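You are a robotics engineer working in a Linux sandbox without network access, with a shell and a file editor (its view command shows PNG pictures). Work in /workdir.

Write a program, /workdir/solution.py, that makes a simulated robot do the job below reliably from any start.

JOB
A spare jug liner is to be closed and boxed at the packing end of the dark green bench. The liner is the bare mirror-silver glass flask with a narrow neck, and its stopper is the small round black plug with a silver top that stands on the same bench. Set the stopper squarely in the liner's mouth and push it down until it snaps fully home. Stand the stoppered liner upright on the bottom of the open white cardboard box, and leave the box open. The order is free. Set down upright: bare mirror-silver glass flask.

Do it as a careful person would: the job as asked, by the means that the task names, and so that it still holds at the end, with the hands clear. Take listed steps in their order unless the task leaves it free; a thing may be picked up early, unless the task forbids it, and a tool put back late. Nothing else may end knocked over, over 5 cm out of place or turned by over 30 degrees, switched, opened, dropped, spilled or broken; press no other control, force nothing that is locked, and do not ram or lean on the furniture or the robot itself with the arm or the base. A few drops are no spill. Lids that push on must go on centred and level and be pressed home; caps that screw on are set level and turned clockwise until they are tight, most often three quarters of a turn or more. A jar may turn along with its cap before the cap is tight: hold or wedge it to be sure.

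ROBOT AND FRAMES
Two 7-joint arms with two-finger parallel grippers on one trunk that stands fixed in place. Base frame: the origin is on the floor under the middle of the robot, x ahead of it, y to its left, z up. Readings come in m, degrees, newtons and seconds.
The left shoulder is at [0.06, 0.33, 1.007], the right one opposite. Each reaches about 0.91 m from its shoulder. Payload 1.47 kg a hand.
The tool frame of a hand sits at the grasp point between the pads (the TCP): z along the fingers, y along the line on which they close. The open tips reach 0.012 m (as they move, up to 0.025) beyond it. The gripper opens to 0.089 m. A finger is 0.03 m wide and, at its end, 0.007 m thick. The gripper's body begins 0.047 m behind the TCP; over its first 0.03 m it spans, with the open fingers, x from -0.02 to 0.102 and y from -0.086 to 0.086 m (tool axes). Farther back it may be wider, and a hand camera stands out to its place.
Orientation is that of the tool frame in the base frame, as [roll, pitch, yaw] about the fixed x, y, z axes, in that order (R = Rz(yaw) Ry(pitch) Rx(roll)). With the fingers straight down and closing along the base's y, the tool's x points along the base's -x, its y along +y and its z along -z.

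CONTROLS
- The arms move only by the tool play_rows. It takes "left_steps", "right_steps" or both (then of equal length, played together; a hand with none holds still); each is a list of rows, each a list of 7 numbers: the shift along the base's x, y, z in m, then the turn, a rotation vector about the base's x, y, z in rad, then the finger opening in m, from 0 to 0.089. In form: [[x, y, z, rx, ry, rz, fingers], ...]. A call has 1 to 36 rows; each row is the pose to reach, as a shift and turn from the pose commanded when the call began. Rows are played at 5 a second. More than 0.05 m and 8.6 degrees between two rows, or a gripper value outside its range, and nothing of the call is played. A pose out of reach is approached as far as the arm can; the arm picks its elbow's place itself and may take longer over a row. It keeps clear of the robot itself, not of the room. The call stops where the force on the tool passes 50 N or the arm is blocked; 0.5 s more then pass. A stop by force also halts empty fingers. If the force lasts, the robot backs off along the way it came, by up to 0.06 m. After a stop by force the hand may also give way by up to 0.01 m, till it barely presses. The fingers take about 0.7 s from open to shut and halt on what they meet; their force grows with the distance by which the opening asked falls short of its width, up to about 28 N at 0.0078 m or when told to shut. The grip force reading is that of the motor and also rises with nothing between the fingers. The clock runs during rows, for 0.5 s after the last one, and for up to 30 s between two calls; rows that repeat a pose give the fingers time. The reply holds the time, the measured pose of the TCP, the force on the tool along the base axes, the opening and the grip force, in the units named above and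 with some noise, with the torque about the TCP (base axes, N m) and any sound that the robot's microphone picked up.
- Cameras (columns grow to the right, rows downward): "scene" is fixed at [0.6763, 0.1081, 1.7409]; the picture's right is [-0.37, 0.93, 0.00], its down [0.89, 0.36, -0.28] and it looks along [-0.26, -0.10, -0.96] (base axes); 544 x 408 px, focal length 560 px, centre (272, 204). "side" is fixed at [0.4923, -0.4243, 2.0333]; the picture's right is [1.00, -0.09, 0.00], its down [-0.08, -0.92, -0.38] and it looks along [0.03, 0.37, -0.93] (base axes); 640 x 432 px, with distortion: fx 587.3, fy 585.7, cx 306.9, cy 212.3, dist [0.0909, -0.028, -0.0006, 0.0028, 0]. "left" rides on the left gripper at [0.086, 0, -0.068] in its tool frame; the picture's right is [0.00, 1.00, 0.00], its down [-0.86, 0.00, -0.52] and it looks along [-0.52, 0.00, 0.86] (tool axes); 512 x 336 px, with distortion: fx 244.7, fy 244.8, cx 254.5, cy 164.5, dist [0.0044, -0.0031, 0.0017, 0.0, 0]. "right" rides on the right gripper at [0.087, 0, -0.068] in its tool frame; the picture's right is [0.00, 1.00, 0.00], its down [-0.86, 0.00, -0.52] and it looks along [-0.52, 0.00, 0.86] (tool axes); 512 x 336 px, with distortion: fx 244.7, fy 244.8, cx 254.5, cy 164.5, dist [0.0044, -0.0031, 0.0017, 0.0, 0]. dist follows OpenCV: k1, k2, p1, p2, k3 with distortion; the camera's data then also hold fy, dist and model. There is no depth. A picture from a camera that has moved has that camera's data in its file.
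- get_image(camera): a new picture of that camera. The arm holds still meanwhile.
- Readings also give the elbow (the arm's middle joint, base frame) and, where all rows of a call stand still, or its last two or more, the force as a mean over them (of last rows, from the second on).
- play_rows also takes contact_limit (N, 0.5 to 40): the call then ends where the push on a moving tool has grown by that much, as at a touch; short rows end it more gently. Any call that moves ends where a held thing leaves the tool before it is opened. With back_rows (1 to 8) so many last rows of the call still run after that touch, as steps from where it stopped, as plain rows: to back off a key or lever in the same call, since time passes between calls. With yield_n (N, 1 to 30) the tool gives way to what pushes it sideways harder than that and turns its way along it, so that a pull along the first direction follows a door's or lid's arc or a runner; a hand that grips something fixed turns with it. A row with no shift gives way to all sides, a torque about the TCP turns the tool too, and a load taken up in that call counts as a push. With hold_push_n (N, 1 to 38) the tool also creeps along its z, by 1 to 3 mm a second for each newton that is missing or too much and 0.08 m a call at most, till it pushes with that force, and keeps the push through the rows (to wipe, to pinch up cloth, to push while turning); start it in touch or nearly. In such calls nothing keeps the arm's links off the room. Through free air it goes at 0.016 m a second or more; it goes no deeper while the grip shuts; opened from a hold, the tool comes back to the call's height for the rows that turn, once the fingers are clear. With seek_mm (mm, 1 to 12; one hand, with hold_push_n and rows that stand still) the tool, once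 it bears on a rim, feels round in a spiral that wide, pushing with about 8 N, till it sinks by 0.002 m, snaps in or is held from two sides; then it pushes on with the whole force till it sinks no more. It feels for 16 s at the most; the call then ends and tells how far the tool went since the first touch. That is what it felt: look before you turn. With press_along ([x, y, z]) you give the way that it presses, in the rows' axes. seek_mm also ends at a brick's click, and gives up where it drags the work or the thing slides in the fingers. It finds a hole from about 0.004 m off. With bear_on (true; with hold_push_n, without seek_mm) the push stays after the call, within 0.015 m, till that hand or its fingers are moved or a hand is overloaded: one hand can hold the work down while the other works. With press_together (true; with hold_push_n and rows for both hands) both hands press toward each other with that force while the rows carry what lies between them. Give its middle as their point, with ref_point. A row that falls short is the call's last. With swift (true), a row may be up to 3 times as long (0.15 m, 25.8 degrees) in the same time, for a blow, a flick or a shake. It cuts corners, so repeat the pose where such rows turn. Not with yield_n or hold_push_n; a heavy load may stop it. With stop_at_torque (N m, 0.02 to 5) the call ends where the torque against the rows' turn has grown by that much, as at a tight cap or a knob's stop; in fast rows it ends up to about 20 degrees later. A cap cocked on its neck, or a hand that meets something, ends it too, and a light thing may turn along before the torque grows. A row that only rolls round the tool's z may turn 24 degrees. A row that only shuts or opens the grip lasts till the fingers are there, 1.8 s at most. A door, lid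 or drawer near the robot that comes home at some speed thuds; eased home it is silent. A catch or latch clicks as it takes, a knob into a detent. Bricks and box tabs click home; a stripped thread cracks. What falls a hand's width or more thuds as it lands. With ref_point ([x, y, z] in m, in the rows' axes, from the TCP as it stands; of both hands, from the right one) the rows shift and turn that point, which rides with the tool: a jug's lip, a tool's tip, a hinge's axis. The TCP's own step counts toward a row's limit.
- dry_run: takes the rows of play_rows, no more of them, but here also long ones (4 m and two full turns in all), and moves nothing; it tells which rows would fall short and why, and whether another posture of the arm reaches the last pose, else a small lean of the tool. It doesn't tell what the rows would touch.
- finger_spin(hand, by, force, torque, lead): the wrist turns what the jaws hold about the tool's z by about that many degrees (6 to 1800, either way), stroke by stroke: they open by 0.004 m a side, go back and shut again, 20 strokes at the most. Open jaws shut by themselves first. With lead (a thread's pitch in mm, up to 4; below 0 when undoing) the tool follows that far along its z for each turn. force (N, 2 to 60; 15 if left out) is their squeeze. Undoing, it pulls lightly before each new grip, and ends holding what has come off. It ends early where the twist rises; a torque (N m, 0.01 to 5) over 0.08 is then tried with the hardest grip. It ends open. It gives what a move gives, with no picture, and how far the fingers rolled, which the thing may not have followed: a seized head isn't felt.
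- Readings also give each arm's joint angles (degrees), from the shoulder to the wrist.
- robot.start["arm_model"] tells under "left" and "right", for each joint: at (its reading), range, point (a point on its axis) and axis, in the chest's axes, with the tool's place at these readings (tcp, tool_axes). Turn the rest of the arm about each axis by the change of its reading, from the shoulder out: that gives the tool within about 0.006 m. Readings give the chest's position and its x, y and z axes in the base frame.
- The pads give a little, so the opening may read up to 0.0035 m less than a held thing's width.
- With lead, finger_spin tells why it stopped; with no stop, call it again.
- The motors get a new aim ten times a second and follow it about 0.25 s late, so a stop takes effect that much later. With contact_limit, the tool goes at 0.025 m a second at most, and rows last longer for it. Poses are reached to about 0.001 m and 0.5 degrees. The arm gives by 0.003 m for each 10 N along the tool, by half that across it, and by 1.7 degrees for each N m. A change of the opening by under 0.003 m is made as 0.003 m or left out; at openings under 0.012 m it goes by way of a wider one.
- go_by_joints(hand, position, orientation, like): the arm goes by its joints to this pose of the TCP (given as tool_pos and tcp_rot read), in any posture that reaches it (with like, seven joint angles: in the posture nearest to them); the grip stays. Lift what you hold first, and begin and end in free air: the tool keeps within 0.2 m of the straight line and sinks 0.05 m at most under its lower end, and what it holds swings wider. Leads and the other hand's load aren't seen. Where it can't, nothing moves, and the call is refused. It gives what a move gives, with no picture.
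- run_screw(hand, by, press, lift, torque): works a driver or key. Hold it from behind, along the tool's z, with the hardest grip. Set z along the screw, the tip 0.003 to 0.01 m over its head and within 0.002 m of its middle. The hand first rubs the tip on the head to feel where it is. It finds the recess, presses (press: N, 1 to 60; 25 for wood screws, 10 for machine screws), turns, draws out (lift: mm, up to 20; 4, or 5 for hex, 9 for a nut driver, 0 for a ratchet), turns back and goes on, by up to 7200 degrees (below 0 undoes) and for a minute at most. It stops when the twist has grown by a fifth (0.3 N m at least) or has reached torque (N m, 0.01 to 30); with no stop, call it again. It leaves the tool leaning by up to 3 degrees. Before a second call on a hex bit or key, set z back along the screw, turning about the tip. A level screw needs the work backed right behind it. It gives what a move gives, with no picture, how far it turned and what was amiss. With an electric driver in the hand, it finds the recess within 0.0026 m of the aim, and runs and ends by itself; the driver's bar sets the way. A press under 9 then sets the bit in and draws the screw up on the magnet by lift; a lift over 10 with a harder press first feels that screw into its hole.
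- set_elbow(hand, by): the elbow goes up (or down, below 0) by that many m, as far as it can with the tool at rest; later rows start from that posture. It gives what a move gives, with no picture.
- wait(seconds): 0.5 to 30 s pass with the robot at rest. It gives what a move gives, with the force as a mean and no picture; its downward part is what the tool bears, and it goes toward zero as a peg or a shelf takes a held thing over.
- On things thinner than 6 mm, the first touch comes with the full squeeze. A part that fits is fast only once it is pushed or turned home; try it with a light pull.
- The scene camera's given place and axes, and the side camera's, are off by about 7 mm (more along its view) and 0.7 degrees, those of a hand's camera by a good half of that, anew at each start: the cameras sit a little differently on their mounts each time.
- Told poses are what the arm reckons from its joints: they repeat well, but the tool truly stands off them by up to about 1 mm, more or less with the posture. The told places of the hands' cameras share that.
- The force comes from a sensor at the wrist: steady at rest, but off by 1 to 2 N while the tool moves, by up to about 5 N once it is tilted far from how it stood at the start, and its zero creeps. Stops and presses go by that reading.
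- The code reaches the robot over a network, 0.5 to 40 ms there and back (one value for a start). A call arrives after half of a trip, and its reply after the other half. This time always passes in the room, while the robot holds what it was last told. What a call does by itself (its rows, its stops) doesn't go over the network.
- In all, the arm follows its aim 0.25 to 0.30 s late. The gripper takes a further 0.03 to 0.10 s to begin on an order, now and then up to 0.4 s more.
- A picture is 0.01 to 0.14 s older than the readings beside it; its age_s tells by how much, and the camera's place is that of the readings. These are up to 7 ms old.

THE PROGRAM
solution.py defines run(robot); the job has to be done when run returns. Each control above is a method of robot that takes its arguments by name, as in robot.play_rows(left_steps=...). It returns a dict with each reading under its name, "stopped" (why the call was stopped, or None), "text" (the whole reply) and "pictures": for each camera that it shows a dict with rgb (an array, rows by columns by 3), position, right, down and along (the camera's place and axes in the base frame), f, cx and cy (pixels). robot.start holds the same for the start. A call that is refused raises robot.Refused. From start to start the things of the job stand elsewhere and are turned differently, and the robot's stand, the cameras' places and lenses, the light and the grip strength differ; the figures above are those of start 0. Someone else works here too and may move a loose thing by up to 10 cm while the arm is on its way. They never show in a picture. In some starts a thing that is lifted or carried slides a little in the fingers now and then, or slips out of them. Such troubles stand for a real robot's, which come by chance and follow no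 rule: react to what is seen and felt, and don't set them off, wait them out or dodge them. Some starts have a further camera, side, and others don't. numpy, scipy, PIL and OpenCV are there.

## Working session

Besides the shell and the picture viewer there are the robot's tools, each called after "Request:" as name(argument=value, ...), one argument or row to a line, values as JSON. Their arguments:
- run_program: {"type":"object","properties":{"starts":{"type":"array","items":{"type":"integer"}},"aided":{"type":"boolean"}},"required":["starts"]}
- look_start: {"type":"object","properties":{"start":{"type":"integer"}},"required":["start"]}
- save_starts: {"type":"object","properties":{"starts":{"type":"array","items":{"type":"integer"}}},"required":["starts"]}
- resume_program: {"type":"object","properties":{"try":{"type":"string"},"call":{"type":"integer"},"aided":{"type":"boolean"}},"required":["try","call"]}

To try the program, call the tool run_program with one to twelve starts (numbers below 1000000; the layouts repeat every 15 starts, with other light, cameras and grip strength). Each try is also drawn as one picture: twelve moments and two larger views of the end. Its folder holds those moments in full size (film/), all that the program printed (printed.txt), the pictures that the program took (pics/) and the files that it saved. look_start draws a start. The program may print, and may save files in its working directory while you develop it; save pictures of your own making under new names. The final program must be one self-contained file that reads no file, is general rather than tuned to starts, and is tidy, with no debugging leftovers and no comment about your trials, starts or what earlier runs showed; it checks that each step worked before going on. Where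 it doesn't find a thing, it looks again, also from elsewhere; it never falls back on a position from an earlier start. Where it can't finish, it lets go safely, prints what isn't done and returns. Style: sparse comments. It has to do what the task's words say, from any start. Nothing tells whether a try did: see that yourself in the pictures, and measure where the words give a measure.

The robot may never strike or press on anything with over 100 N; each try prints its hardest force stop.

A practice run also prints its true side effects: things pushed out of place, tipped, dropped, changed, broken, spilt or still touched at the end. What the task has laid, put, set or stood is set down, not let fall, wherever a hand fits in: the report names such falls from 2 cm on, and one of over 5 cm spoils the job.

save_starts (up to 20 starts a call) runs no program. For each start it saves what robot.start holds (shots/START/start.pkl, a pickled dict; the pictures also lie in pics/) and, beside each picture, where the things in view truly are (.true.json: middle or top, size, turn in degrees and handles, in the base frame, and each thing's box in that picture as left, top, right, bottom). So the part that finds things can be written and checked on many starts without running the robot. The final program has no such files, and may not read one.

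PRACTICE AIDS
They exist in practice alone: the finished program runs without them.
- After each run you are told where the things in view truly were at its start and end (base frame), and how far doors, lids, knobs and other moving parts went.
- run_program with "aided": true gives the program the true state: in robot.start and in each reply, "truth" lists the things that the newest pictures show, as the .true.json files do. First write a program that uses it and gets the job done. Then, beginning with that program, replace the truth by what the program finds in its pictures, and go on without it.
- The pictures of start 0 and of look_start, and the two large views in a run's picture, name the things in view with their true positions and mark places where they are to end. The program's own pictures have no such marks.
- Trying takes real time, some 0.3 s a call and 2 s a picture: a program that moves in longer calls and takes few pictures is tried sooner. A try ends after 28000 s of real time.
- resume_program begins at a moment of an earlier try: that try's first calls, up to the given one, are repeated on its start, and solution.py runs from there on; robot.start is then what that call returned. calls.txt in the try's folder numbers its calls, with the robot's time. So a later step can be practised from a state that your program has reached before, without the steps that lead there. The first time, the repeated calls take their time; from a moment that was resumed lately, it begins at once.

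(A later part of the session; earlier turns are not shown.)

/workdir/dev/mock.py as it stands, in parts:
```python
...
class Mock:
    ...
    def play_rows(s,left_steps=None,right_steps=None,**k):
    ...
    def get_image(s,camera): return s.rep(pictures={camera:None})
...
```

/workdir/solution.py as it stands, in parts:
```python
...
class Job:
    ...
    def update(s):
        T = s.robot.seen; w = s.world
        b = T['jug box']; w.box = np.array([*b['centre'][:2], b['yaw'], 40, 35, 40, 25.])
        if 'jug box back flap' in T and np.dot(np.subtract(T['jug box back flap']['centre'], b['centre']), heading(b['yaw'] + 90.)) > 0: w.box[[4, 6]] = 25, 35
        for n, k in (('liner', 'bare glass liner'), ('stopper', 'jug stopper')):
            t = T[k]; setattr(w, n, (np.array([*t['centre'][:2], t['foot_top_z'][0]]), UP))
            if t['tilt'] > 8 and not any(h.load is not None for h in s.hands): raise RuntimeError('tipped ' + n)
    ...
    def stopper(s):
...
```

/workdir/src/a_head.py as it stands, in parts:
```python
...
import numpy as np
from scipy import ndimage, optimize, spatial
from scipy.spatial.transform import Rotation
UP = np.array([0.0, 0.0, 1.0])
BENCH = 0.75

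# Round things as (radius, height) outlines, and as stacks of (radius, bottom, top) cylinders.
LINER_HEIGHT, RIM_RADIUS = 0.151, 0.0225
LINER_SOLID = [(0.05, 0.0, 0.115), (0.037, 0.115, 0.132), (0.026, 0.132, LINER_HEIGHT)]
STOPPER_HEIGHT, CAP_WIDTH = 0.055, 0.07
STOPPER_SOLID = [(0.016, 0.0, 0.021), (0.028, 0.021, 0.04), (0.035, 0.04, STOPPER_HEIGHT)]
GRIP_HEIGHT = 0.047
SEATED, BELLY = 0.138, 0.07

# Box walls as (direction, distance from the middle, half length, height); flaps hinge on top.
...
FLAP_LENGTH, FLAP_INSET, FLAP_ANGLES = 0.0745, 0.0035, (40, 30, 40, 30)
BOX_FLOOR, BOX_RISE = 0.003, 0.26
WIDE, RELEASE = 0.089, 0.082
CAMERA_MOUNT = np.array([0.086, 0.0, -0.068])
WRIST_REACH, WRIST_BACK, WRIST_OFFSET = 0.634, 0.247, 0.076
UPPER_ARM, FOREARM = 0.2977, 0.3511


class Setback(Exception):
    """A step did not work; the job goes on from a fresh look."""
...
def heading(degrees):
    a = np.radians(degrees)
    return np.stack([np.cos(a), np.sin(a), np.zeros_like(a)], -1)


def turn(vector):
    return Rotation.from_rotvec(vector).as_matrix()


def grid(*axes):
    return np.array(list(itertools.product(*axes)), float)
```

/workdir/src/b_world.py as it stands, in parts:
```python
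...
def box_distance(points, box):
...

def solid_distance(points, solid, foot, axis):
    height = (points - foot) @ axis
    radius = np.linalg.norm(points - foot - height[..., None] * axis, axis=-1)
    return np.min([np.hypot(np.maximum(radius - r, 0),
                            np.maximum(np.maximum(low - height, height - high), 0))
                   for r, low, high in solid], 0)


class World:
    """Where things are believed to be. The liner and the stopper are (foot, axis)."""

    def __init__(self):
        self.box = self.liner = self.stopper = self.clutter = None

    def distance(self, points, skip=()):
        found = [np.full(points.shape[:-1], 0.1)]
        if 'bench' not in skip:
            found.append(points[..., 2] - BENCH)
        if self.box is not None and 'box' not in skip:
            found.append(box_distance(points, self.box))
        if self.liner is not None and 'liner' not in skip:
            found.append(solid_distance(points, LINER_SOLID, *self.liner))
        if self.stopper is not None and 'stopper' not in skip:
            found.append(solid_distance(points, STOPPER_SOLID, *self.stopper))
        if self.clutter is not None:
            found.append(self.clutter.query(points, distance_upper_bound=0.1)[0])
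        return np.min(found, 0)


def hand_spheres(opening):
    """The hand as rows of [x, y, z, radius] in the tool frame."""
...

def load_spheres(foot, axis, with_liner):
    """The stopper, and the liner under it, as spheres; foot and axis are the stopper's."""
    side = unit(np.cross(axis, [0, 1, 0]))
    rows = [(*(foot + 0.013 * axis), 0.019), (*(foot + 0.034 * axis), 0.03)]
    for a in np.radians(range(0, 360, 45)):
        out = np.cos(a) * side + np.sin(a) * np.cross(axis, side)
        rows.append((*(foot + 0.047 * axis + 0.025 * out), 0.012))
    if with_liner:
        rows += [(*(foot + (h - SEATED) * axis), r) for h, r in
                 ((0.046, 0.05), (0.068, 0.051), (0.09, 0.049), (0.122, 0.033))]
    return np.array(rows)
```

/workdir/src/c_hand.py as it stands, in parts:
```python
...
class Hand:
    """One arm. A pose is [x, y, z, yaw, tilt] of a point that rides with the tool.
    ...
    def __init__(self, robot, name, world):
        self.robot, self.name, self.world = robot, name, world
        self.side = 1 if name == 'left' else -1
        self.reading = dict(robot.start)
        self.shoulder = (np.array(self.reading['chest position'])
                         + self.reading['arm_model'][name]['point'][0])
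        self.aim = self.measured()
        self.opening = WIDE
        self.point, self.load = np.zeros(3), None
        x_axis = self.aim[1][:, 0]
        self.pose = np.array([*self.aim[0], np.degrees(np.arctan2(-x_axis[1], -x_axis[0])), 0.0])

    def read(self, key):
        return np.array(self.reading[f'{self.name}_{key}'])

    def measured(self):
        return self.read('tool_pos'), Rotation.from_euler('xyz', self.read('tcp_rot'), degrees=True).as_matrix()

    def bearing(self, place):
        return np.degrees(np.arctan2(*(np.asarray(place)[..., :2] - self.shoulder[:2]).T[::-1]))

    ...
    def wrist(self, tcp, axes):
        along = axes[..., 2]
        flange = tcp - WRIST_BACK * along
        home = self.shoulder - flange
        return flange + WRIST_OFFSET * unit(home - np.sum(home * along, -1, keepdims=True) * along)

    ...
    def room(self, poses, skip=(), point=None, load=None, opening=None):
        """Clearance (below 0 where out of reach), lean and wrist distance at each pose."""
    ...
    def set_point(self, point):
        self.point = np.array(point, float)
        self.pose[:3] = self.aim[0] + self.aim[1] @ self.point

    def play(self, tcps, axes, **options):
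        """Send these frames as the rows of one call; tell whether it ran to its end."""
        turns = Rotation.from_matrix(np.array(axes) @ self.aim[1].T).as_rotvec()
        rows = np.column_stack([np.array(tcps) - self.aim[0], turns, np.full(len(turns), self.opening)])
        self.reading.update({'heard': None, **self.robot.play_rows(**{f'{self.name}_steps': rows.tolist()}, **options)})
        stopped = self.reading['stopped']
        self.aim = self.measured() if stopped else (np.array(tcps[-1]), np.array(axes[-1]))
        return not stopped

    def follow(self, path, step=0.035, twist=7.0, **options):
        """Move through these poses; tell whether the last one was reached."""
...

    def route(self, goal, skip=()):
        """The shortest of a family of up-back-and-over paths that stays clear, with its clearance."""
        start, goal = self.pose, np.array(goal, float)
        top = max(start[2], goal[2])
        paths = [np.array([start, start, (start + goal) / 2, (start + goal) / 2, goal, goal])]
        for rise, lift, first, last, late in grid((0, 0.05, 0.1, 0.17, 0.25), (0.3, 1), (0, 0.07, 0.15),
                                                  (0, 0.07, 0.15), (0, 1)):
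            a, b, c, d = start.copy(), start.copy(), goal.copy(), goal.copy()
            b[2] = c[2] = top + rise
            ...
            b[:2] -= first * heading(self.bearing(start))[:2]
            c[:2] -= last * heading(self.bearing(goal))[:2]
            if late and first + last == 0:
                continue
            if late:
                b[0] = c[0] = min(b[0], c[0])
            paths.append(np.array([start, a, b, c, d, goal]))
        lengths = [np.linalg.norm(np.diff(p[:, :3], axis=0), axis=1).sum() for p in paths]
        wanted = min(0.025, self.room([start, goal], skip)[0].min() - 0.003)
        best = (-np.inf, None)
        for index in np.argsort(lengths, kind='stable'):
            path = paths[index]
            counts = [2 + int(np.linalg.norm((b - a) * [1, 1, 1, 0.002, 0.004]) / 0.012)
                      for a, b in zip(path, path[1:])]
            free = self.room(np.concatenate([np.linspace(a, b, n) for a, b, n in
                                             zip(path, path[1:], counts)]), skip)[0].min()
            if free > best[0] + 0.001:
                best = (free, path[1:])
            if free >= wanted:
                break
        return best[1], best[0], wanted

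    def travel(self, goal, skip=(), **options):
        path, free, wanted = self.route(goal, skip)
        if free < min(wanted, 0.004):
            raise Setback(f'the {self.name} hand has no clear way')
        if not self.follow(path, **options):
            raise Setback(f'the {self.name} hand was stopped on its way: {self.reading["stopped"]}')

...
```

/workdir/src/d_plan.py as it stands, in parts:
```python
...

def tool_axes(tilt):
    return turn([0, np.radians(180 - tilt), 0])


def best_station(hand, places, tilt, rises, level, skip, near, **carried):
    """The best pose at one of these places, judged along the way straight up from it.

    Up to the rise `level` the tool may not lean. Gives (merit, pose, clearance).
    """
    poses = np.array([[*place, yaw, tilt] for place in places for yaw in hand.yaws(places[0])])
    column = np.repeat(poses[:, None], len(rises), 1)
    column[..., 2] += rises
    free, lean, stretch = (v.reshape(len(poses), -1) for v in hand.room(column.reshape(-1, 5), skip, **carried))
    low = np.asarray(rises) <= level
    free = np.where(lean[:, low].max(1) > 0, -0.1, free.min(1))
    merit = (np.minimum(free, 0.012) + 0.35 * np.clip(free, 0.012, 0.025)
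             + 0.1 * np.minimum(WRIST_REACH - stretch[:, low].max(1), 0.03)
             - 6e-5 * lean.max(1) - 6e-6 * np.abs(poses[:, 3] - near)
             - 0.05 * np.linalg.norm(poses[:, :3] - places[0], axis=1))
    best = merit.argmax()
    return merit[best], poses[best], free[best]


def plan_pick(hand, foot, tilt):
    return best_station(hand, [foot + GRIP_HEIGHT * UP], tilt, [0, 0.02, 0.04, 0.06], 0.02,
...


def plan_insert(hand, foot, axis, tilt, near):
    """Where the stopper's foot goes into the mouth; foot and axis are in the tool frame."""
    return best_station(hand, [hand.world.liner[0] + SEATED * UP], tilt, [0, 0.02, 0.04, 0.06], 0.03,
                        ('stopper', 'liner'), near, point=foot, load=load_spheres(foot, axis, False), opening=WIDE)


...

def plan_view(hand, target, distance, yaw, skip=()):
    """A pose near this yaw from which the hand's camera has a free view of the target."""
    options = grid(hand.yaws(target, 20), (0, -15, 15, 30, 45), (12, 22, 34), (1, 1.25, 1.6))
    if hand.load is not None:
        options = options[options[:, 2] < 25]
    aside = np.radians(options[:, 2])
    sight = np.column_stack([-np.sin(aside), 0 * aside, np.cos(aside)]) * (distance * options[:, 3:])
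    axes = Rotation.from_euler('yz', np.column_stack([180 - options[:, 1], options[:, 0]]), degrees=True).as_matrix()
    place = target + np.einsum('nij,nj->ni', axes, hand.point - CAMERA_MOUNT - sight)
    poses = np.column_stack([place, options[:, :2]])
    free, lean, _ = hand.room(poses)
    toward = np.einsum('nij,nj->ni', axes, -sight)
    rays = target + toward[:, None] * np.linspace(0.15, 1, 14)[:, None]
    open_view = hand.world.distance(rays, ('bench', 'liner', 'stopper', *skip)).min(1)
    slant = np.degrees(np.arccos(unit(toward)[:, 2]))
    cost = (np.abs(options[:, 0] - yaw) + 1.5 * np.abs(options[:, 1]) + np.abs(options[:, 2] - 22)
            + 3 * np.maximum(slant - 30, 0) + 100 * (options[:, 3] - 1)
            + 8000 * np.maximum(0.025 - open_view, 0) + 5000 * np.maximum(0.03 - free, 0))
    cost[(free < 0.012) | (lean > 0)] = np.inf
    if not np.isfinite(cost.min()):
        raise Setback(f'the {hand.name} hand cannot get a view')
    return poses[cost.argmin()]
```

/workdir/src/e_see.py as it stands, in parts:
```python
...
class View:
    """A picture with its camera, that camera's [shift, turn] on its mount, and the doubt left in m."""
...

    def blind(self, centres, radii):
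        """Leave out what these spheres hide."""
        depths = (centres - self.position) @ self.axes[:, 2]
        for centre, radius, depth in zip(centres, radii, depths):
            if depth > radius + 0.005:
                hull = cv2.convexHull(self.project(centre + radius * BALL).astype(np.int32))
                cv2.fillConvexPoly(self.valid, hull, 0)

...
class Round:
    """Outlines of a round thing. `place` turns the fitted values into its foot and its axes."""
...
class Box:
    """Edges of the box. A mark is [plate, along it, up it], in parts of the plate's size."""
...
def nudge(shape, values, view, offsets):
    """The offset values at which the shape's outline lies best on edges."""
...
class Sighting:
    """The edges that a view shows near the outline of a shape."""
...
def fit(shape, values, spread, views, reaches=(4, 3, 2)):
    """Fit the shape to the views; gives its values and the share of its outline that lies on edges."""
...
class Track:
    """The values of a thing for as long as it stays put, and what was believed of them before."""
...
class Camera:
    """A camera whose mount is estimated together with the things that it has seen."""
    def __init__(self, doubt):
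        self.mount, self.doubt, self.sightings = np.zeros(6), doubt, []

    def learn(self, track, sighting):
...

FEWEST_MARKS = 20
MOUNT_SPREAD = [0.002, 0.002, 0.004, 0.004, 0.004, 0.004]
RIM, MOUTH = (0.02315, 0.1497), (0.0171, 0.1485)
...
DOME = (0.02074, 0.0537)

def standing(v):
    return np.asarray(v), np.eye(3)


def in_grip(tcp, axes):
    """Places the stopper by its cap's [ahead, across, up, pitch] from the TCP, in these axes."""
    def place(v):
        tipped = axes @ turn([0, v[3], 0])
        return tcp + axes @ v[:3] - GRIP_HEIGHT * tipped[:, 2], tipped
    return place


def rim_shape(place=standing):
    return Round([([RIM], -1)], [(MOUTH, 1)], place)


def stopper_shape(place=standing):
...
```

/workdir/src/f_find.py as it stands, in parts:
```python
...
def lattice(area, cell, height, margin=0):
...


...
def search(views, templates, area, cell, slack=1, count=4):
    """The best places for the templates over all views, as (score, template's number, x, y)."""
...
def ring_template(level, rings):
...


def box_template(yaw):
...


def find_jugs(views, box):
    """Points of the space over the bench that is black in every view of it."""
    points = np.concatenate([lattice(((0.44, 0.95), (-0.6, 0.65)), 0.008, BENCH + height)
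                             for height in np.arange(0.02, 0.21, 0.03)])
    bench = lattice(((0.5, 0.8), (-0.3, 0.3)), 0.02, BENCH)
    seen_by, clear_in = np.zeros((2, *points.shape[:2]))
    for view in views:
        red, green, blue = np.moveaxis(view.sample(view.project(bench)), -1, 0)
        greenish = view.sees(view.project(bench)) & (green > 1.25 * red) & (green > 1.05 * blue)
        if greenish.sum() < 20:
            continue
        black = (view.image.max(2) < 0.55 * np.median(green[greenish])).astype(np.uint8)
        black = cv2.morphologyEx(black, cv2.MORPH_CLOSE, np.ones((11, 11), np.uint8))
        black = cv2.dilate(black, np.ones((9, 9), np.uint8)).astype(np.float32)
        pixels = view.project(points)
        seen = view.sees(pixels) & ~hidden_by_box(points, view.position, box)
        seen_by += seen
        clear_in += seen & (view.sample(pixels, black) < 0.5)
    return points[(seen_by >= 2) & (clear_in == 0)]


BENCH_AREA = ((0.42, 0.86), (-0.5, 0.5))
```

```bash
cd /workdir; mkdir -p old; cp -r src old/src_aided; python - <<'E'
def sub(f,*pairs):
    s=open(f).read()
    for a,b in pairs:
        assert a in s,(f,a)
        s=s.replace(a,b)
    open(f,'w').write(s)
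sub('src/a_head.py',
 ("from scipy import ndimage, optimize, spatial","from scipy import ndimage, spatial"),
 ("BENCH = 0.75\n","BENCH, BENCH_AREA = 0.75, ((0.42, 0.86), (-0.5, 0.5))\nTRAVEL_HEIGHT = 1.15\n"),
 ("# Round things as (radius, height) outlines, and as stacks of (radius, bottom, top) cylinders.\nLINER_HEIGHT, RIM_RADIUS = 0.151, 0.0225","# Round things as stacks of (radius, bottom, top) cylinders, and their edges as (radius, height).\nLINER_HEIGHT = 0.151"),
 ("GRIP_HEIGHT = 0.047\nSEATED, BELLY = 0.138, 0.07\n",'''RIM, MOUTH, DOME = (0.02315, 0.1497), (0.0171, 0.1485), (0.02074, 0.0537)
CAP = [(0.0338, 0.04), (0.0347, 0.0483), (0.0317, 0.0525)]
COLLAR = [(0.028, 0.04), (0.0274, 0.0222)]
PLUG = [(0.0159, 0.021), (0.0159, 0.0007)]

# Heights over a thing's foot: of the grip on the stopper; of the stopper's foot and the belly on the liner.
GRIP_HEIGHT, SEATED, BELLY = 0.046, 0.138, 0.07
'''),
 ("CAMERA_MOUNT = np.array([0.086, 0.0, -0.068])\n","CAMERA_MOUNT = np.array([0.086, 0.0, -0.068])\nMOUNT_SPREAD = [0.002, 0.002, 0.004, 0.004, 0.004, 0.004]\nFEWEST_MARKS = 20\n"),
 ('''def grid(*axes):
    return np.array(list(itertools.product(*axes)), float)
''','''def grid(*axes):
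    return np.array(list(itertools.product(*axes)), float)


def raised(pose, height):
    return pose + [0, 0, height, 0, 0]
'''))
s=open('src/e_see.py').read()
a=s.index("FEWEST_MARKS = 20"); b=s.index("def standing(")
s=s[:a]+s[b:]
a=s.index("def in_grip("); b=s.index("def rim_shape(")
s=s[:a]+'''def in_hand(tcp, axes):
    def place(grip):
        foot, upright = gripped(grip)
        return tcp + axes @ foot, axes @ upright
    return place


'''+s[b:]
s=s.replace("def rim_shape(place=standing):\n    return Round([([RIM], -1)], [(MOUTH, 1)], place)","def rim_shape():\n    return Round([([RIM], -1)], [(MOUTH, 1)], standing)")
s=s.replace('''    def blind(self, centres, radii):
        """Leave out what these spheres hide."""
        depths = (centres - self.position) @ self.axes[:, 2]
        for centre, radius, depth in zip(centres, radii, depths):
            if depth > radius + 0.005:''','''    def blind(self, spheres):
        """Leave out what these spheres hide."""
        for centre, radius in zip(spheres[:, :3], spheres[:, 3] + 0.004):
            if (centre - self.position) @ self.axes[:, 2] > radius + 0.005:''')
open('src/e_see.py','w').write(s)
sub('src/f_find.py',("BENCH_AREA = ((0.42, 0.86), (-0.5, 0.5))\n",""),
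 ('''    points = np.concatenate([lattice(((0.44, 0.95), (-0.6, 0.65)), 0.008, BENCH + height)
                             for height in np.arange(0.02, 0.21, 0.03)])
''','''    heights = np.arange(0.02, 0.21, 0.03)
    points = np.stack([lattice(((0.44, 0.95), (-0.6, 0.65)), 0.008, BENCH + height) for height in heights])
'''),
 ("np.zeros((2, *points.shape[:2]))","np.zeros((2, *points.shape[:3]))"),
 ('''    return points[(seen_by >= 2) & (clear_in == 0)]
''','''    dark = (seen_by >= 2) & (clear_in == 0)
    lumps = ndimage.label(dark)[0]
    bulky = np.unique(lumps[ndimage.binary_erosion(dark, np.ones((3, 7, 7)))])
    return points[np.isin(lumps, bulky)]
'''))
sub('src/b_world.py',
 ('''    """Where things are believed to be. The liner and the stopper are (foot, axis)."""
''','''    """Where things are believed to be: the box, the feet of the liner and the stopper, the jugs.

    Until the box is known, all the space that it could take up counts as filled.
    """
'''),
 ('''        self.box = self.liner = self.stopper = self.clutter = None

''','''        self.forget()

    def forget(self):
        self.box = self.liner = self.stopper = self.jugs = None

'''),
 ('''        if self.box is not None and 'box' not in skip:
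''','''        if self.box is None:
            found.append(np.hypot(np.maximum(BENCH_AREA[0][0] - points[..., 0], 0),
                                  np.maximum(points[..., 2] - BENCH - 0.29, 0)))
        elif 'box' not in skip:
'''),
 ("*self.liner))","self.liner))"),("*self.stopper))","self.stopper))"),("self.clutter","self.jugs"),
 ('''def solid_distance(points, solid, foot, axis):
    height = (points - foot) @ axis
    radius = np.linalg.norm(points - foot - height[..., None] * axis, axis=-1)
''','''def solid_distance(points, solid, foot):
    height, radius = points[..., 2] - foot[2], np.linalg.norm(points[..., :2] - foot[:2], axis=-1)
'''))
s=open('src/b_world.py').read(); a=s.index("def load_spheres(")
s=s[:a]+'''def gripped(grip):
    """The stopper's foot and axes in the tool frame.

    A grip is the cap's [ahead, across, up] from the TCP, and the tool's tilt that holds it upright.
    """
    upright = turn([0, np.radians(grip[3] - 180), 0])
    return upright @ (grip[:3] - GRIP_HEIGHT * UP), upright


def load_of(grip, with_liner):
    """The point by which a load is steered, and the load as spheres, in the tool frame."""
    rows = [(0, 0, 0.013, 0.019), (0, 0, 0.034, 0.03)]
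    rows += [(0.025 * x, 0.025 * y, 0.047, 0.012) for x, y, _ in heading(np.arange(0, 360, 45))]
    if with_liner:
        rows += [(0, 0, height - SEATED, radius) for height, radius in
                 ((0.046, 0.05), (0.068, 0.051), (0.09, 0.049), (0.122, 0.033))]
    foot, upright = gripped(grip)
    return foot + with_liner * (BELLY - SEATED) * upright[:, 2], carried(np.array(rows), foot, upright)


def carried(spheres, origin, axes):
    return np.column_stack([origin + spheres[:, :3] @ axes.T, spheres[:, 3]])


'''
open('src/b_world.py','w').write(s)
sub('src/c_hand.py',
 ("        self.point, self.load = np.zeros(3), None\n","        self.point, self.grip, self.load = np.zeros(3), None, None\n        self.snapped = False\n"),
 ('''    def read(self, key):''','''    def call(self, control, **arguments):
        try:
            reply = getattr(self.robot, control)(**arguments)
        except self.robot.Refused as refusal:
            raise Setback(f'the robot refused a move: {refusal}') from None
        self.reading.update(reply)
        self.snapped |= 'snap' in str(reply.get('heard'))

    def read(self, key):'''),
 ("        self.reading.update({'heard': None, **self.robot.play_rows(**{f'{self.name}_steps': rows.tolist()}, **options)})\n","        self.call('play_rows', **{f'{self.name}_steps': rows.tolist()}, **options)\n"),
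 ('''    def play(self,''','''    def hold(self, grip, with_liner=False):
        """Note how the stopper sits in the fingers; None for an empty hand."""
        self.grip = grip
        point, self.load = (np.zeros(3), None) if grip is None else load_of(grip, with_liner)
        self.set_point(point)

    def body(self):
        """The hand, its load and the arm as spheres in the base frame."""
        tcp, axes = self.measured()
        own = hand_spheres(self.read('opening'))
        joints = [self.wrist(tcp, axes), self.read('elbow'), self.shoulder]
        links = np.concatenate([np.linspace(a, b, 7) for a, b in zip(joints, joints[1:])])
        return np.vstack([carried(own if self.load is None else np.vstack([own, self.load]), tcp, axes),
                          np.column_stack([links, np.full(len(links), 0.06)])])

    def jaws(self):
        own = hand_spheres(self.read('opening'))
        return carried(own[(np.abs(own[:, 1]) > 0.03) & (own[:, 3] < 0.014)], *self.measured())

    def play(self,'''))
s=open('src/c_hand.py').read()
s=s.replace("def route(self, goal, skip=()):","def route(self, goal):").replace("self.room([start, goal], skip)","self.room([start, goal])").replace("zip(path, path[1:], counts)]), skip)[0].min()","zip(path, path[1:], counts)]))[0].min()")
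a=s.index("    def travel(")
s=s[:a]+'''    def move(self, path, **options):
        if not self.follow(path, **options):
            raise Setback(f'the {self.name} hand was stopped on its way ({self.reading["stopped"]})')

    def travel(self, goal):
        path, free, wanted = self.route(goal)
        if free < min(wanted, 0.004):
            raise Setback(f'the {self.name} hand has no clear way')
        self.move(path, **({} if self.load is None else {'step': 0.025, 'twist': 5}))

    def touch_down(self, pose):
        """Sink gently toward this pose; gives the height over it at which the load came to rest."""
        free = self.follow(pose, step=0.003, contact_limit=3)
        if free or not self.holds_cap():
            raise Setback('nothing bore the load where it should have')
        return self.pose[2] - pose[2]

    def fingers(self, opening):
        self.opening = opening
        self.play([self.aim[0]] * 4, [self.aim[1]] * 4)

    def force(self):
        self.call('wait', seconds=0.6)
        return self.read('mean force')

    def holds_cap(self):
        return self.opening == 0 and abs(self.read('opening') - CAP_WIDTH) < 0.005

    def press(self, most):
        """Push straight down in small steps until a snap is heard or the push is too hard; then ease off."""
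        (start, level), rest = self.measured(), self.force()
        self.snapped = False
        for _ in range(16):
            here, axes = self.measured()
            shift = (start - here) * [1, 1, 0] - 0.003 * UP
            self.play([self.aim[0] + shift] * 3, [level @ axes.T @ self.aim[1]] * 3)
            push, sunk = (self.read('mean force') - rest)[2], start[2] - self.measured()[0][2]
            if self.snapped or self.reading['stopped'] or push > most or sunk > 0.009:
                break
        eased = np.array([*start[:2], self.measured()[0][2]])
        self.play([(self.aim[0] + eased) / 2, eased, eased], [self.aim[1], level, level])
        self.set_point(self.point)
        return self.snapped

    def let_go(self, opening=WIDE):
        self.fingers(opening)
        self.hold(None)
        self.move(raised(self.pose, 0.06), step=0.012)

    def park(self):
        goal = np.array([0.33, 0.33 * self.side, TRAVEL_HEIGHT, 70 * self.side, 0])
        if self.grip is not None:
            goal[[2, 4]] = TRAVEL_HEIGHT - 0.08, self.grip[3]
        if np.abs(self.pose - goal).max() > 0.005:
            self.travel(goal)


'''
open('src/c_hand.py','w').write(s)
s=open('src/d_plan.py').read()
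a=s.index("def tool_axes"); b=s.index("def best_station"); s=s[:a]+s[b:]
s=s.replace("skip, near, **carried)","skip, near, **holding)").replace("skip, **carried))","skip, **holding))")
a=s.index("def plan_insert"); b=s.index("def plan_view")
s=s[:a]+'''def plan_insert(hand, grip, near):
    """Where the stopper's foot goes in the mouth."""
    point, load = load_of(grip, False)
    return best_station(hand, [hand.world.liner + SEATED * UP], grip[3], [0, 0.02, 0.04, 0.06], 0.03,
                        ('stopper', 'liner'), near, point=point, load=load, opening=WIDE)


def plan_boxing(hand, grip, near):
    """Where the liner's belly goes in the box."""
    box = hand.world.box
    middle = np.array([box[0], box[1], BENCH + BOX_FLOOR + BELLY])
    places = [middle + a * heading(box[2]) + b * heading(box[2] + 90)
              for a, b in grid((0, -0.012, 0.012, -0.024, 0.024), (0, -0.008, 0.008))]
    point, load = load_of(grip, True)
    return best_station(hand, places, grip[3], [0, 0.02, 0.045, 0.07, 0.1, 0.14, 0.18, 0.22, BOX_RISE], 0.01,
                        ('stopper', 'liner'), near, point=point, load=load, opening=RELEASE)


def plan_transfer(hands, plan_place):
    """The hand and the pose for taking the stopper so that it can also be put where it goes.

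    Also gives the clearance of that choice.
    """
    best = (-np.inf, None, None, 0)
    for hand, tilt in itertools.product(hands, (0, -10, 10, -18, 18, -26, 26, -34)):
        merit, pose, free = plan_pick(hand, hand.world.stopper, tilt)
        cost = 8e-5 * abs(tilt)
        if free > 0 and merit - cost > best[0]:
            other, _, other_free = plan_place(hand, np.array([0, 0, 0, tilt]), pose[3])
            if min(merit, other) - cost > best[0]:
                best = (min(merit, other) - cost, hand, pose, min(free, other_free))
    if best[3] < 0.001:
        raise Setback('no grip leaves room for the hand')
    return best[1:]


'''+s[b:]
open('src/d_plan.py','w').write(s)
E
cat > src/g_job.py <<'E'
# ---------------------------------------------------------------- the job

SURVEYS = [{'left': [(0.70, 0.32, 0), (0.62, 0.10, 0)], 'right': [(0.64, -0.02, 0), (0.66, -0.27, 0)]},
           {'left': [(0.62, 0.25, 120), (0.60, -0.02, 170)], 'right': [(0.60, 0.05, 150), (0.64, -0.2, 110)]}]
NEARBY = grid(np.arange(-12, 13) * 0.0015, np.arange(-12, 13) * 0.0015, [0])
SLIDES = grid(np.arange(-6, 7) * 0.0015, (-0.002, 0, 0.002), np.arange(-11, 6) * 0.0015, [0])
BOX_SHIFTS = grid(np.arange(-5, 6) * 0.003, np.arange(-5, 6) * 0.003, (-3, 0, 3), [0], [0], [0], [0])
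HOPS = np.concatenate([0.0023 * heading(np.arange(0, 360, 60)), 0.0043 * heading(np.arange(15, 360, 30))])


def footing(place):
    return Track(place, [0.05, 0.05, 0.0006])


class Job:
    def __init__(self, robot):
        self.robot, self.world = robot, World()
        self.hands = [Hand(robot, name, self.world) for name in ('left', 'right')]
        self.cameras = {name: Camera(0.008 if name in ('left', 'right') else 0.014)
                        for name in robot.start['pictures']}
        self.closed = self.boxed = False
        self.origin = None

    # ---- looking

    def look(self, name):
        camera = self.cameras[name]
        view = View(self.robot.get_image(camera=name)['pictures'][name], camera.mount, camera.doubt)
        for hand in self.hands:
            view.blind(hand.jaws() if hand.name == name else hand.body())
        return view

    def look_at(self, hand, target, distance, yaw, skip=()):
        """Bring the hand's camera to a view of the target; a load is measured and left out of the view."""
        hand.travel(plan_view(hand, target, distance, yaw, skip))
        return self.look_past_load(hand)

    def look_past_load(self, hand):
        view = self.look(hand.name)
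        if hand.grip is not None:
            self.measure_grip(hand, view)
            view.blind(carried(hand.load, *hand.measured()))
        return view

    def measure_grip(self, hand, view):
        if not hand.holds_cap():
            raise Setback('the stopper has left the fingers')
        shape = stopper_shape(in_hand(*hand.measured()))
        grip, support = fit(shape, nudge(shape, hand.grip, view, SLIDES), [0.005, 0.0007, 0.005, 0.3], [view])
        if support < 0.55:
            turned = np.concatenate([SLIDES + [0, 0, 0, angle] for angle in (-16, -8, 8, 16)])
            other = fit(shape, nudge(shape, hand.grip, view, turned), [0.005, 0.0007, 0.005, 5], [view])
            if other[1] > support + 0.12:
                grip, support = other
        if support > 0.3:
            hand.hold(grip, self.closed)

    def locate(self, hand, shape, track, view):
        """Refine the place of a standing thing, and the camera's mount with it."""
        camera = self.cameras[hand.name]
        place, support = fit(shape, nudge(shape, track.values, view, NEARBY), [0.01, 0.01, 0.005], [view])
        seen_before = any(t is track for t, _ in camera.sightings)
        allowed = 0.006 if camera.calibrated else 0.018
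        if support < 0.42 or (seen_before and np.linalg.norm((place - track.values)[:2]) > allowed):
            raise Setback('a thing is not where it was seen before')
        camera.learn(track, Sighting(shape, place, view))
        return track.values.copy()

    def walk_round(self, hand, shape, foot, height):
        """Look at a standing thing from three sides, which calibrates the hand's camera; gives its track."""
        camera, track = self.cameras[hand.name], footing(foot)
        for yaw in hand.yaws(foot)[[16, 9, 2][2 * camera.calibrated:]]:
            self.locate(hand, shape, track, self.look_at(hand, track.values + height * UP, 0.16, yaw))
        camera.calibrated = True
        return track

    def refit_box(self, views, spread):
        box, support = fit(Box(), nudge(Box(), self.world.box, views[-1], BOX_SHIFTS), spread, views, (6, 4, 3, 2))
        if support < 0.4:
            raise Setback('the box is not where it was seen before')
        self.world.box = box

    def inspect_box(self, hand):
        top = np.array([*self.world.box[:2], BENCH + 0.22])
        self.refit_box([self.look_at(hand, top, 0.3, hand.pose[3], ('box',))], [0.01, 0.01, 3, 2, 6, 2, 6])

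    def survey(self):
        """Find everything afresh, from further places if need be."""
        world = self.world
        for hand in self.hands:
            hand.park()
        world.forget()
        views = [self.look(name) for name in self.cameras if name not in ('left', 'right')]
        for stations in SURVEYS:
            for hand in self.hands:
                if hand.grip is None:
                    for x, y, aside in stations[hand.name]:
                        target = np.array([x, y, BENCH + 0.1])
                        views.append(self.look_at(hand, target, 0.45, hand.bearing(target) + hand.side * (35 + aside)))
                    hand.park()
            missing = self.interpret(views)
            if not missing:
                return
            world.forget()
        raise Setback(f'the {missing} was not found')

    def interpret(self, views):
        """Fill the world from these views; gives the name of a thing that they do not show."""
        world = self.world
        yaws = np.arange(0, 180, 4.0)
        score, index, x, y = search(views, [box_template(yaw) for yaw in yaws], BENCH_AREA, 0.005, 2)[0]
        if score < 0.3:
            return 'box'
        near = [view for view in views if view.doubt < 0.01]
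        world.box = fit(Box(), [x, y, yaws[index], *FLAP_ANGLES], [0.008, 0.008, 2, 1, 4, 1, 4], near, (7, 5, 3))[0]
        jugs = find_jugs(views, world.box)
        world.jugs = spatial.cKDTree(jugs) if len(jugs) else None

        def best(level, rings):
            for score, _, x, y in search(views, [ring_template(level, rings)], BENCH_AREA, 0.002):
                if world.jugs is None or world.jugs.query([x, y, BENCH + 0.11])[0] > 0.02:
                    return score, np.array([x, y, level])
            return 0, None

        holding = any(hand.grip is not None for hand in self.hands)
        if holding and self.closed:
            return None
        cap = [(CAP[1], 0), (DOME, -1)]
        open_score, liner = (0, None) if self.closed else best(BENCH, [(RIM, -1), (MOUTH, 1)])
        if open_score < 0.33:
            score, seated = (0, None) if holding else best(BENCH + SEATED, cap)
            if score < 0.24:
                return 'liner'
            world.liner, world.stopper, self.closed = seated - SEATED * UP, seated, True
            return None
        world.liner = liner
        if not holding:
            score, world.stopper = best(BENCH, cap)
            if score < 0.22:
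                return 'stopper'
        return None

    # ---- handling

    def choose_hand(self, plan_place, prepare):
        """The hand for the next carry, once its own camera has seen what matters."""
        prepared = []
        while True:
            hand, pose, free = plan_transfer(self.hands, plan_place)
            if hand in prepared:
                return hand, pose
            self.hands[hand is self.hands[0]].park()
            prepare(hand, free)
            prepared.append(hand)

    def place_stopper(self, foot):
        self.world.stopper = foot
        if self.closed:
            self.world.liner = foot - SEATED * UP

    def take(self, hand, pose, plan_place):
        """Grip the stopper by its cap and lift it; gives the weight that came with it."""
        world, shape, track = self.world, stopper_shape(), footing(self.world.stopper)
        view = self.look_at(hand, world.stopper + 0.05 * UP, 0.15, pose[3])
        self.place_stopper(self.locate(hand, shape, track, view))
        pose = plan_transfer([hand], plan_place)[1]
        hand.travel(raised(pose, 0.05))
        self.place_stopper(self.locate(hand, shape, track, self.look(hand.name)))
        pose[:2] = world.stopper[:2]
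        empty = hand.force()
        hand.move([raised(pose, 0.04), pose], step=0.012, contact_limit=5)
        hand.fingers(0)
        if not hand.holds_cap():
            raise Setback('the fingers did not close on the cap')
        self.origin = world.stopper.copy()
        self.measure_first_grip(hand, pose[4])
        world.stopper = None
        if self.closed:
            world.liner = None
        hand.move(raised(hand.pose, 0.015), step=0.006)
        return (empty - hand.force())[2]

    def measure_first_grip(self, hand, tilt):
        """The stopper still stands, centred by the jaws, which also tells about the camera's mount."""
        view, shape = self.look(hand.name), stopper_shape(in_hand(*hand.measured()))
        height = self.world.stopper[2] + GRIP_HEIGHT - hand.measured()[0][2]
        track = Track([0, 0, height, tilt], [0.005, 0.0005, 0.0007, 0.5])
        grip, support = fit(shape, nudge(shape, track.values, view, SLIDES), [0.005, 0.002, 0.004, 0.5], [view])
        if support > 0.4 and np.abs(grip - track.values)[:3].max() < 0.005:
            self.cameras[hand.name].learn(track, Sighting(shape, grip, view))
        hand.hold(track.values.copy(), self.closed)

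    def put_back(self, hand):
        """Stand what the hand holds on the bench, close to where it was taken."""
        level = BENCH + BELLY * self.closed
        places = [np.array([self.origin[0] + dx, self.origin[1] + dy, level])
                  for dx, dy in grid((0, 0.03), (0, 0.035, -0.035, 0.07, -0.07))]
        _, pose, free = best_station(hand, places, hand.grip[3], [0, 0.03, 0.06], 0.03, (), hand.pose[3], opening=WIDE)
        if free < 0.001:
            raise Setback('there is no room to set the load down')
        hand.travel(raised(pose, 0.035))
        hand.touch_down(raised(pose, -0.012))
        self.world.stopper = np.array([*pose[:2], BENCH + SEATED * self.closed])
        self.place_stopper(self.world.stopper)
        hand.let_go()

    def plan_end(self, hand, plan_place):
        _, end, free = plan_place(hand, hand.grip, hand.pose[3])
        if free < 0.001:
            self.put_back(hand)
            raise Setback('the grip leaves no room for the hand')
        return end

    def close_liner(self, hand):
        world, rim = self.world, rim_shape()

        def prepare(hand, free):
            world.liner = self.walk_round(hand, rim, world.liner, LINER_HEIGHT).values.copy()
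            if free < 0.018 and box_distance(world.liner + LINER_HEIGHT * UP, world.box) < 0.15:
                self.inspect_box(hand)

        if hand is None:
            hand, pose = self.choose_hand(plan_insert, prepare)
            self.take(hand, pose, plan_insert)
        else:
            prepare(hand, 1)
        view = self.look_at(hand, world.liner + LINER_HEIGHT * UP, 0.185, self.plan_end(hand, plan_insert)[3])
        world.liner = self.locate(hand, rim, footing(world.liner), view)
        end = self.plan_end(hand, plan_insert)
        hand.travel(raised(end, 0.04))
        self.enter_mouth(hand, end)
        snapped = hand.press(33)
        self.closed = True
        self.place_stopper(np.array([*hand.pose[:2], BENCH + SEATED]))
        hand.let_go()
        if not snapped:
            self.press_with_tips(hand)

    def enter_mouth(self, hand, end):
        """Lower the plug into the mouth; where it lands on the rim, feel round for the opening."""
        self.look_past_load(hand)
        end[4] = hand.grip[3]
        above = 0.03
        for hop in (np.zeros(3), *HOPS):
            aim = end + [*hop, 0, 0]
            hand.move([raised(hand.pose, end[2] + above - hand.pose[2]), raised(aim, above)], step=0.005)
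            height = hand.touch_down(raised(aim, -0.01)) - 0.01
            if height > 0.006:
                self.look_past_load(hand)
                height = hand.pose[2] - end[2]
            if height < 0.007:
                return
            if height > 0.021:
                break
            above = height + 0.004
        hand.move(raised(hand.pose, 0.03), step=0.01)
        self.cameras[hand.name].reset()
        raise Setback('the plug did not find the mouth')

    def press_with_tips(self, hand):
        """Push on the stopper's top with the shut fingers, which cannot slide along it."""
        tilt = hand.pose[4]
        hand.fingers(0)
        hand.set_point([0.011 * np.clip(tilt / 10, -1, 1), 0, 0.025])
        top = np.array([*(self.world.stopper + STOPPER_HEIGHT * UP), *hand.pose[3:]])
        hand.move(raised(top, 0.018), step=0.01)
        if not hand.follow(raised(top, -0.008), step=0.003, contact_limit=3):
            hand.press(38)
        hand.move(raised(top, 0.04), step=0.01)
        hand.set_point(np.zeros(3))
        hand.fingers(WIDE)

    def box_liner(self, hand):
        world = self.world

        def prepare(hand, _):
            if not self.cameras[hand.name].calibrated:
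                self.place_stopper(self.walk_round(hand, stopper_shape(), world.stopper, 0.05).values.copy())
            self.inspect_box(hand)

        if hand is None:
            hand, pose = self.choose_hand(plan_boxing, prepare)
            if self.take(hand, pose, plan_boxing) < 1.5:
                if hand.holds_cap():
                    self.closed, world.liner = False, self.origin - SEATED * UP
                    hand.hold(hand.grip)
                    hand.move(raised(hand.pose, 0.03), step=0.01)
                raise Setback('the liner did not come up with its stopper')
        hand.travel(raised(self.plan_end(hand, plan_boxing), BOX_RISE))
        self.refit_box([self.look_past_load(hand)], [0.005, 0.005, 1.5, 1, 1, 1, 1])
        end = self.plan_end(hand, plan_boxing)
        hand.travel(raised(end, BOX_RISE))
        hand.move(raised(end, 0.035), step=0.015, twist=3, contact_limit=7)
        if hand.touch_down(raised(end, -0.012)) > 0.042:
            raise Setback('the liner came to rest above the bottom of the box')
        self.place_stopper(np.array([*end[:2], BENCH + BOX_FLOOR + SEATED]))
        hand.let_go(RELEASE)
        hand.move(raised(hand.pose, 0.06), step=0.02)
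        self.locate(hand, stopper_shape(), footing(world.stopper), self.look(hand.name))

    def stands_in_box(self):
        box, liner = self.world.box, self.world.liner
        if liner is None or not self.closed:
            return False
        offset = liner - [*box[:2], 0]
        return abs(offset @ heading(box[2])) < 0.06 and abs(offset @ heading(box[2] + 90)) < 0.04

    def holder(self):
        return next((hand for hand in self.hands if hand.grip is not None), None)

    def work(self):
        self.survey()
        if not self.closed:
            self.close_liner(self.holder())
        if not self.stands_in_box():
            self.box_liner(self.holder())
        self.boxed = self.stands_in_box()

    def back_off(self):
        """Let things settle, open a hand that has lost its load, and rise clear of the bench."""
        for hand in self.hands:
            hand.force()
            if hand.opening == 0 and not (hand.grip is not None and hand.holds_cap()):
                hand.call('wait', seconds=2)
                hand.hold(None)
                hand.fingers(RELEASE)
            clear = TRAVEL_HEIGHT - (0 if hand.grip is None else 0.08)
            if hand.pose[2] < clear - 0.005:
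                above = raised(hand.pose, clear - hand.pose[2])
                hand.follow(hand.route(above)[0], step=0.02)
            hand.opening = WIDE if hand.grip is None else 0


def run(robot):
    job, trouble = Job(robot), None
    for _ in range(7):
        try:
            job.back_off()
            job.work()
            break
        except Setback as setback:
            trouble = setback
            print(f'Setback: {setback}.')
    for step in (lambda: job.holder() and job.put_back(job.holder()), job.back_off, *(hand.park for hand in job.hands)):
        try:
            step()
        except Setback as setback:
            print(f'While clearing up: {setback}.')
    if job.boxed:
        print('Done: the stoppered liner stands upright in the open box.')
    else:
        print(f'Not done: the liner is not {"" if job.closed else "stoppered and not "}standing in the box ({trouble}).')
E
python - <<'E'
s=open('/workdir/src/e_see.py').read()
s=s.replace('''        self.mount, self.doubt, self.sightings = np.zeros(6), doubt, []
''','''        self.doubt = doubt
        self.reset()

    def reset(self):
        self.mount, self.sightings, self.calibrated = np.zeros(6), [], False
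''')
open('/workdir/src/e_see.py','w').write(s)
E
cat > src/z_dev.py <<'E'


import pickle, time, builtins, traceback
LOG=open('log.txt','w')
def log(*a): builtins.print(*a,file=LOG,flush=True)
def print(*a): builtins.print(*a); log(*a)
np.set_printoptions(precision=4,suppress=True,linewidth=200)
PICS=[]; JOB=[]
class Spy:
    def __init__(s, robot):
        s.r, s.start, s.Refused, s.n, s.seen = robot, robot.start, robot.Refused, 0, {}
        s.last = {}; s.note(robot.start, 'start', {})
    def note(s, r, name, k):
        prev = s.last; s.last = {**s.last, **r}
        for t in r.get('truth', []):
            if t['name'] in ('bare glass liner', 'jug stopper', 'jug box'):
                o = s.seen.get(t['name'])
                if o and (np.linalg.norm(np.subtract(o['centre'], t['centre'])) > 0.004 or abs(o['tilt']-t['tilt'])>3):
                    rel = []
                    for h in ('left', 'right'):
                        f = lambda st, th: Rotation.from_euler('xyz', st[h + '_tcp_rot'], degrees=True).as_matrix().T @ (np.array(th['centre']) - st[h + '_tool_pos'])
                        a, b = f(prev, o), f(s.last, t); rel.append((np.linalg.norm(a - b), a.round(3), b.round(3)))
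                    m = min(rel, key=lambda x: x[0])
                    if m[0] > 0.003: log('ODD', s.n, s.last['t'], t['name'], o['centre'], t['centre'], 'tilt', t['tilt'], 'yaw', o['yaw'], t['yaw'], 'L', prev['left_tool_pos'], s.last['left_tool_pos'], 'R', prev['right_tool_pos'], s.last['right_tool_pos'], m[1], m[2])
            s.seen[t['name']] = t
        if r.get('heard') or r.get('stopped'): log('   call', s.n, s.last['t'], name, r.get('heard'), str(r.get('stopped'))[:110])
        if name == 'get_image':
            tag = '/'.join(f.name for f in traceback.extract_stack()[-7:-4] if f.name not in ('g', 'f'))
            PICS.append(dict(tag=tag, n=s.n, cam=k['camera'], pic=r['pictures'][k['camera']], truth=dict(s.seen), state={a: v for a, v in s.last.items() if a not in ('pictures', 'truth', 'text')}))
    def __getattr__(s, name):
        def f(**k):
            r = getattr(s.r, name)(**k); s.n += 1; s.note(r, name, k); return r
        return f
def traced(owner, name, show):
    old = owner[name] if isinstance(owner, dict) else getattr(owner, name)
    def g(*a, **k):
        r = old(*a, **k); log(f'[{SPY.n}]', name, show(r, a)); return r
    owner.__setitem__(name, g) if isinstance(owner, dict) else setattr(owner, name, g)
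G = globals()
traced(G, 'fit', lambda r, a: (type(a[0]).__name__, r[0], round(float(r[1]), 2)))
traced(G, 'search', lambda r, a: np.array(r)[:3].round(3).tolist())
traced(G, 'plan_transfer', lambda r, a: (r[0].name, r[1], round(r[2], 4)))
traced(G, 'plan_view', lambda r, a: r)
traced(G, 'find_jugs', lambda r, a: len(r))
traced(Job, 'plan_end', lambda r, a: r)
traced(Job, 'take', lambda r, a: r)
traced(Job, 'locate', lambda r, a: (r, a[0].cameras[a[1].name].mount))
traced(Hand, 'touch_down', lambda r, a: r)
traced(Hand, 'press', lambda r, a: r)
real_run = run
def run(robot):
    global SPY
    SPY = Spy(robot)
    try: real_run(SPY)
    finally:
        pickle.dump(PICS, open('pics.pkl', 'wb')); log('cpu', time.process_time())
E
cat > build.sh <<'E'
#!/bin/bash
cd /workdir; cat src/a_head.py src/b_world.py src/c_hand.py src/d_plan.py src/e_see.py src/f_find.py src/g_job.py "$@" > solution.py; python -c "import ast;ast.parse(open('solution.py').read())"; wc -l solution.py
E
chmod +x build.sh; ./build.sh src/z_dev.py; python -m pyflakes solution.py 2>&1 | head
```

```text
1281 solution.py
python3.13: No module named pyflakes
```

Request:
run_program(
  starts=[3],
  aided=true,
)

```text
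start 3: the program ran to its end; ended at 212 s after 125 calls; force stops 0; side effects: liner tipped; stopper is still touched; picture: runs/011_start3/film.png
truly, at the start (base frame, m): bare glass liner middle [0.576, 0.051, 0.825], turned -152.0 degrees; gift box top [0.596, -0.22, 0.753], turned -74.0 degrees; jug box front flap middle [0.505, -0.246, 0.998], turned to 35.0 degrees (shut -90.0, open 35.0); jug box left flap middle [0.564, -0.108, 0.993], turned to 40.0 degrees (shut -90.0, open 40.0); jug box back flap middle [0.681, -0.196, 1.002], turned to 25.0 degrees (shut -90.0, open 35.0); jug stopper middle [0.6, 0.19, 0.777], turned -90.0 degrees; jug box right flap middle [0.628, -0.332, 0.993], turned to 40.0 degrees (shut -90.0, open 40.0); jug box middle [0.596, -0.22, 0.859], turned -74.0 degrees; silicone seal ring middle [0.748, 0.331, 0.922], turned -127.0 degrees; vacuum jug middle [0.743, 0.316, 0.852], turned 70.0 degrees; silicone seal ring middle [0.699, 0.478, 0.923], turned 50.0 degrees; vacuum jug's liner middle [0.748, 0.331, 0.844], turned -127.0 degrees; vacuum jug middle [0.708, 0.465, 0.852], turned 125.0 degrees
truly, at the end (base frame, m): bare glass liner middle [0.565, -0.004, 0.796], turned 175.0 degrees; gift box top [0.596, -0.22, 0.753], turned -74.0 degrees; jug stopper middle [0.33, 0.331, 1.088], turned -54.0 degrees; jug box front flap middle [0.505, -0.246, 0.998], turned to 35.0 degrees (shut -90.0, open 35.0); jug box right flap middle [0.628, -0.332, 0.993], turned to 40.0 degrees (shut -90.0, open 40.0); jug box left flap middle [0.564, -0.108, 0.993], turned to 40.0 degrees (shut -90.0, open 40.0); jug box back flap middle [0.681, -0.196, 1.002], turned to 25.0 degrees (shut -90.0, open 35.0);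 jug box middle [0.596, -0.22, 0.859], turned -74.0 degrees; silicone seal ring middle [0.699, 0.478, 0.923], turned 50.0 degrees
truly, parts that move: jug box front flap turns from -90 (shut) to 35 (open) degrees: 35 at the start, 35 to 35 on the way, 35 at the end; jug box left flap turns from -90 (shut) to 40 (open) degrees: 40 at the start, 40 to 40 on the way, 40 at the end; jug box back flap turns from -90 (shut) to 35 (open) degrees: 25 at the start, 25 to 25 on the way, 25 at the end; jug box right flap turns from -90 (shut) to 40 (open) degrees: 40 at the start, 40 to 40 on the way, 40 at the end
Setback: a thing is not where it was seen before.
Setback: the liner was not found.
Setback: the liner was not found.
Setback: the liner was not found.
Setback: the liner was not found.
Setback: the liner was not found.
Setback: the liner was not found.
While clearing up: there is no room to set the load down.
Not done: the liner is not stoppered and not standing in the box (the liner was not found).
```

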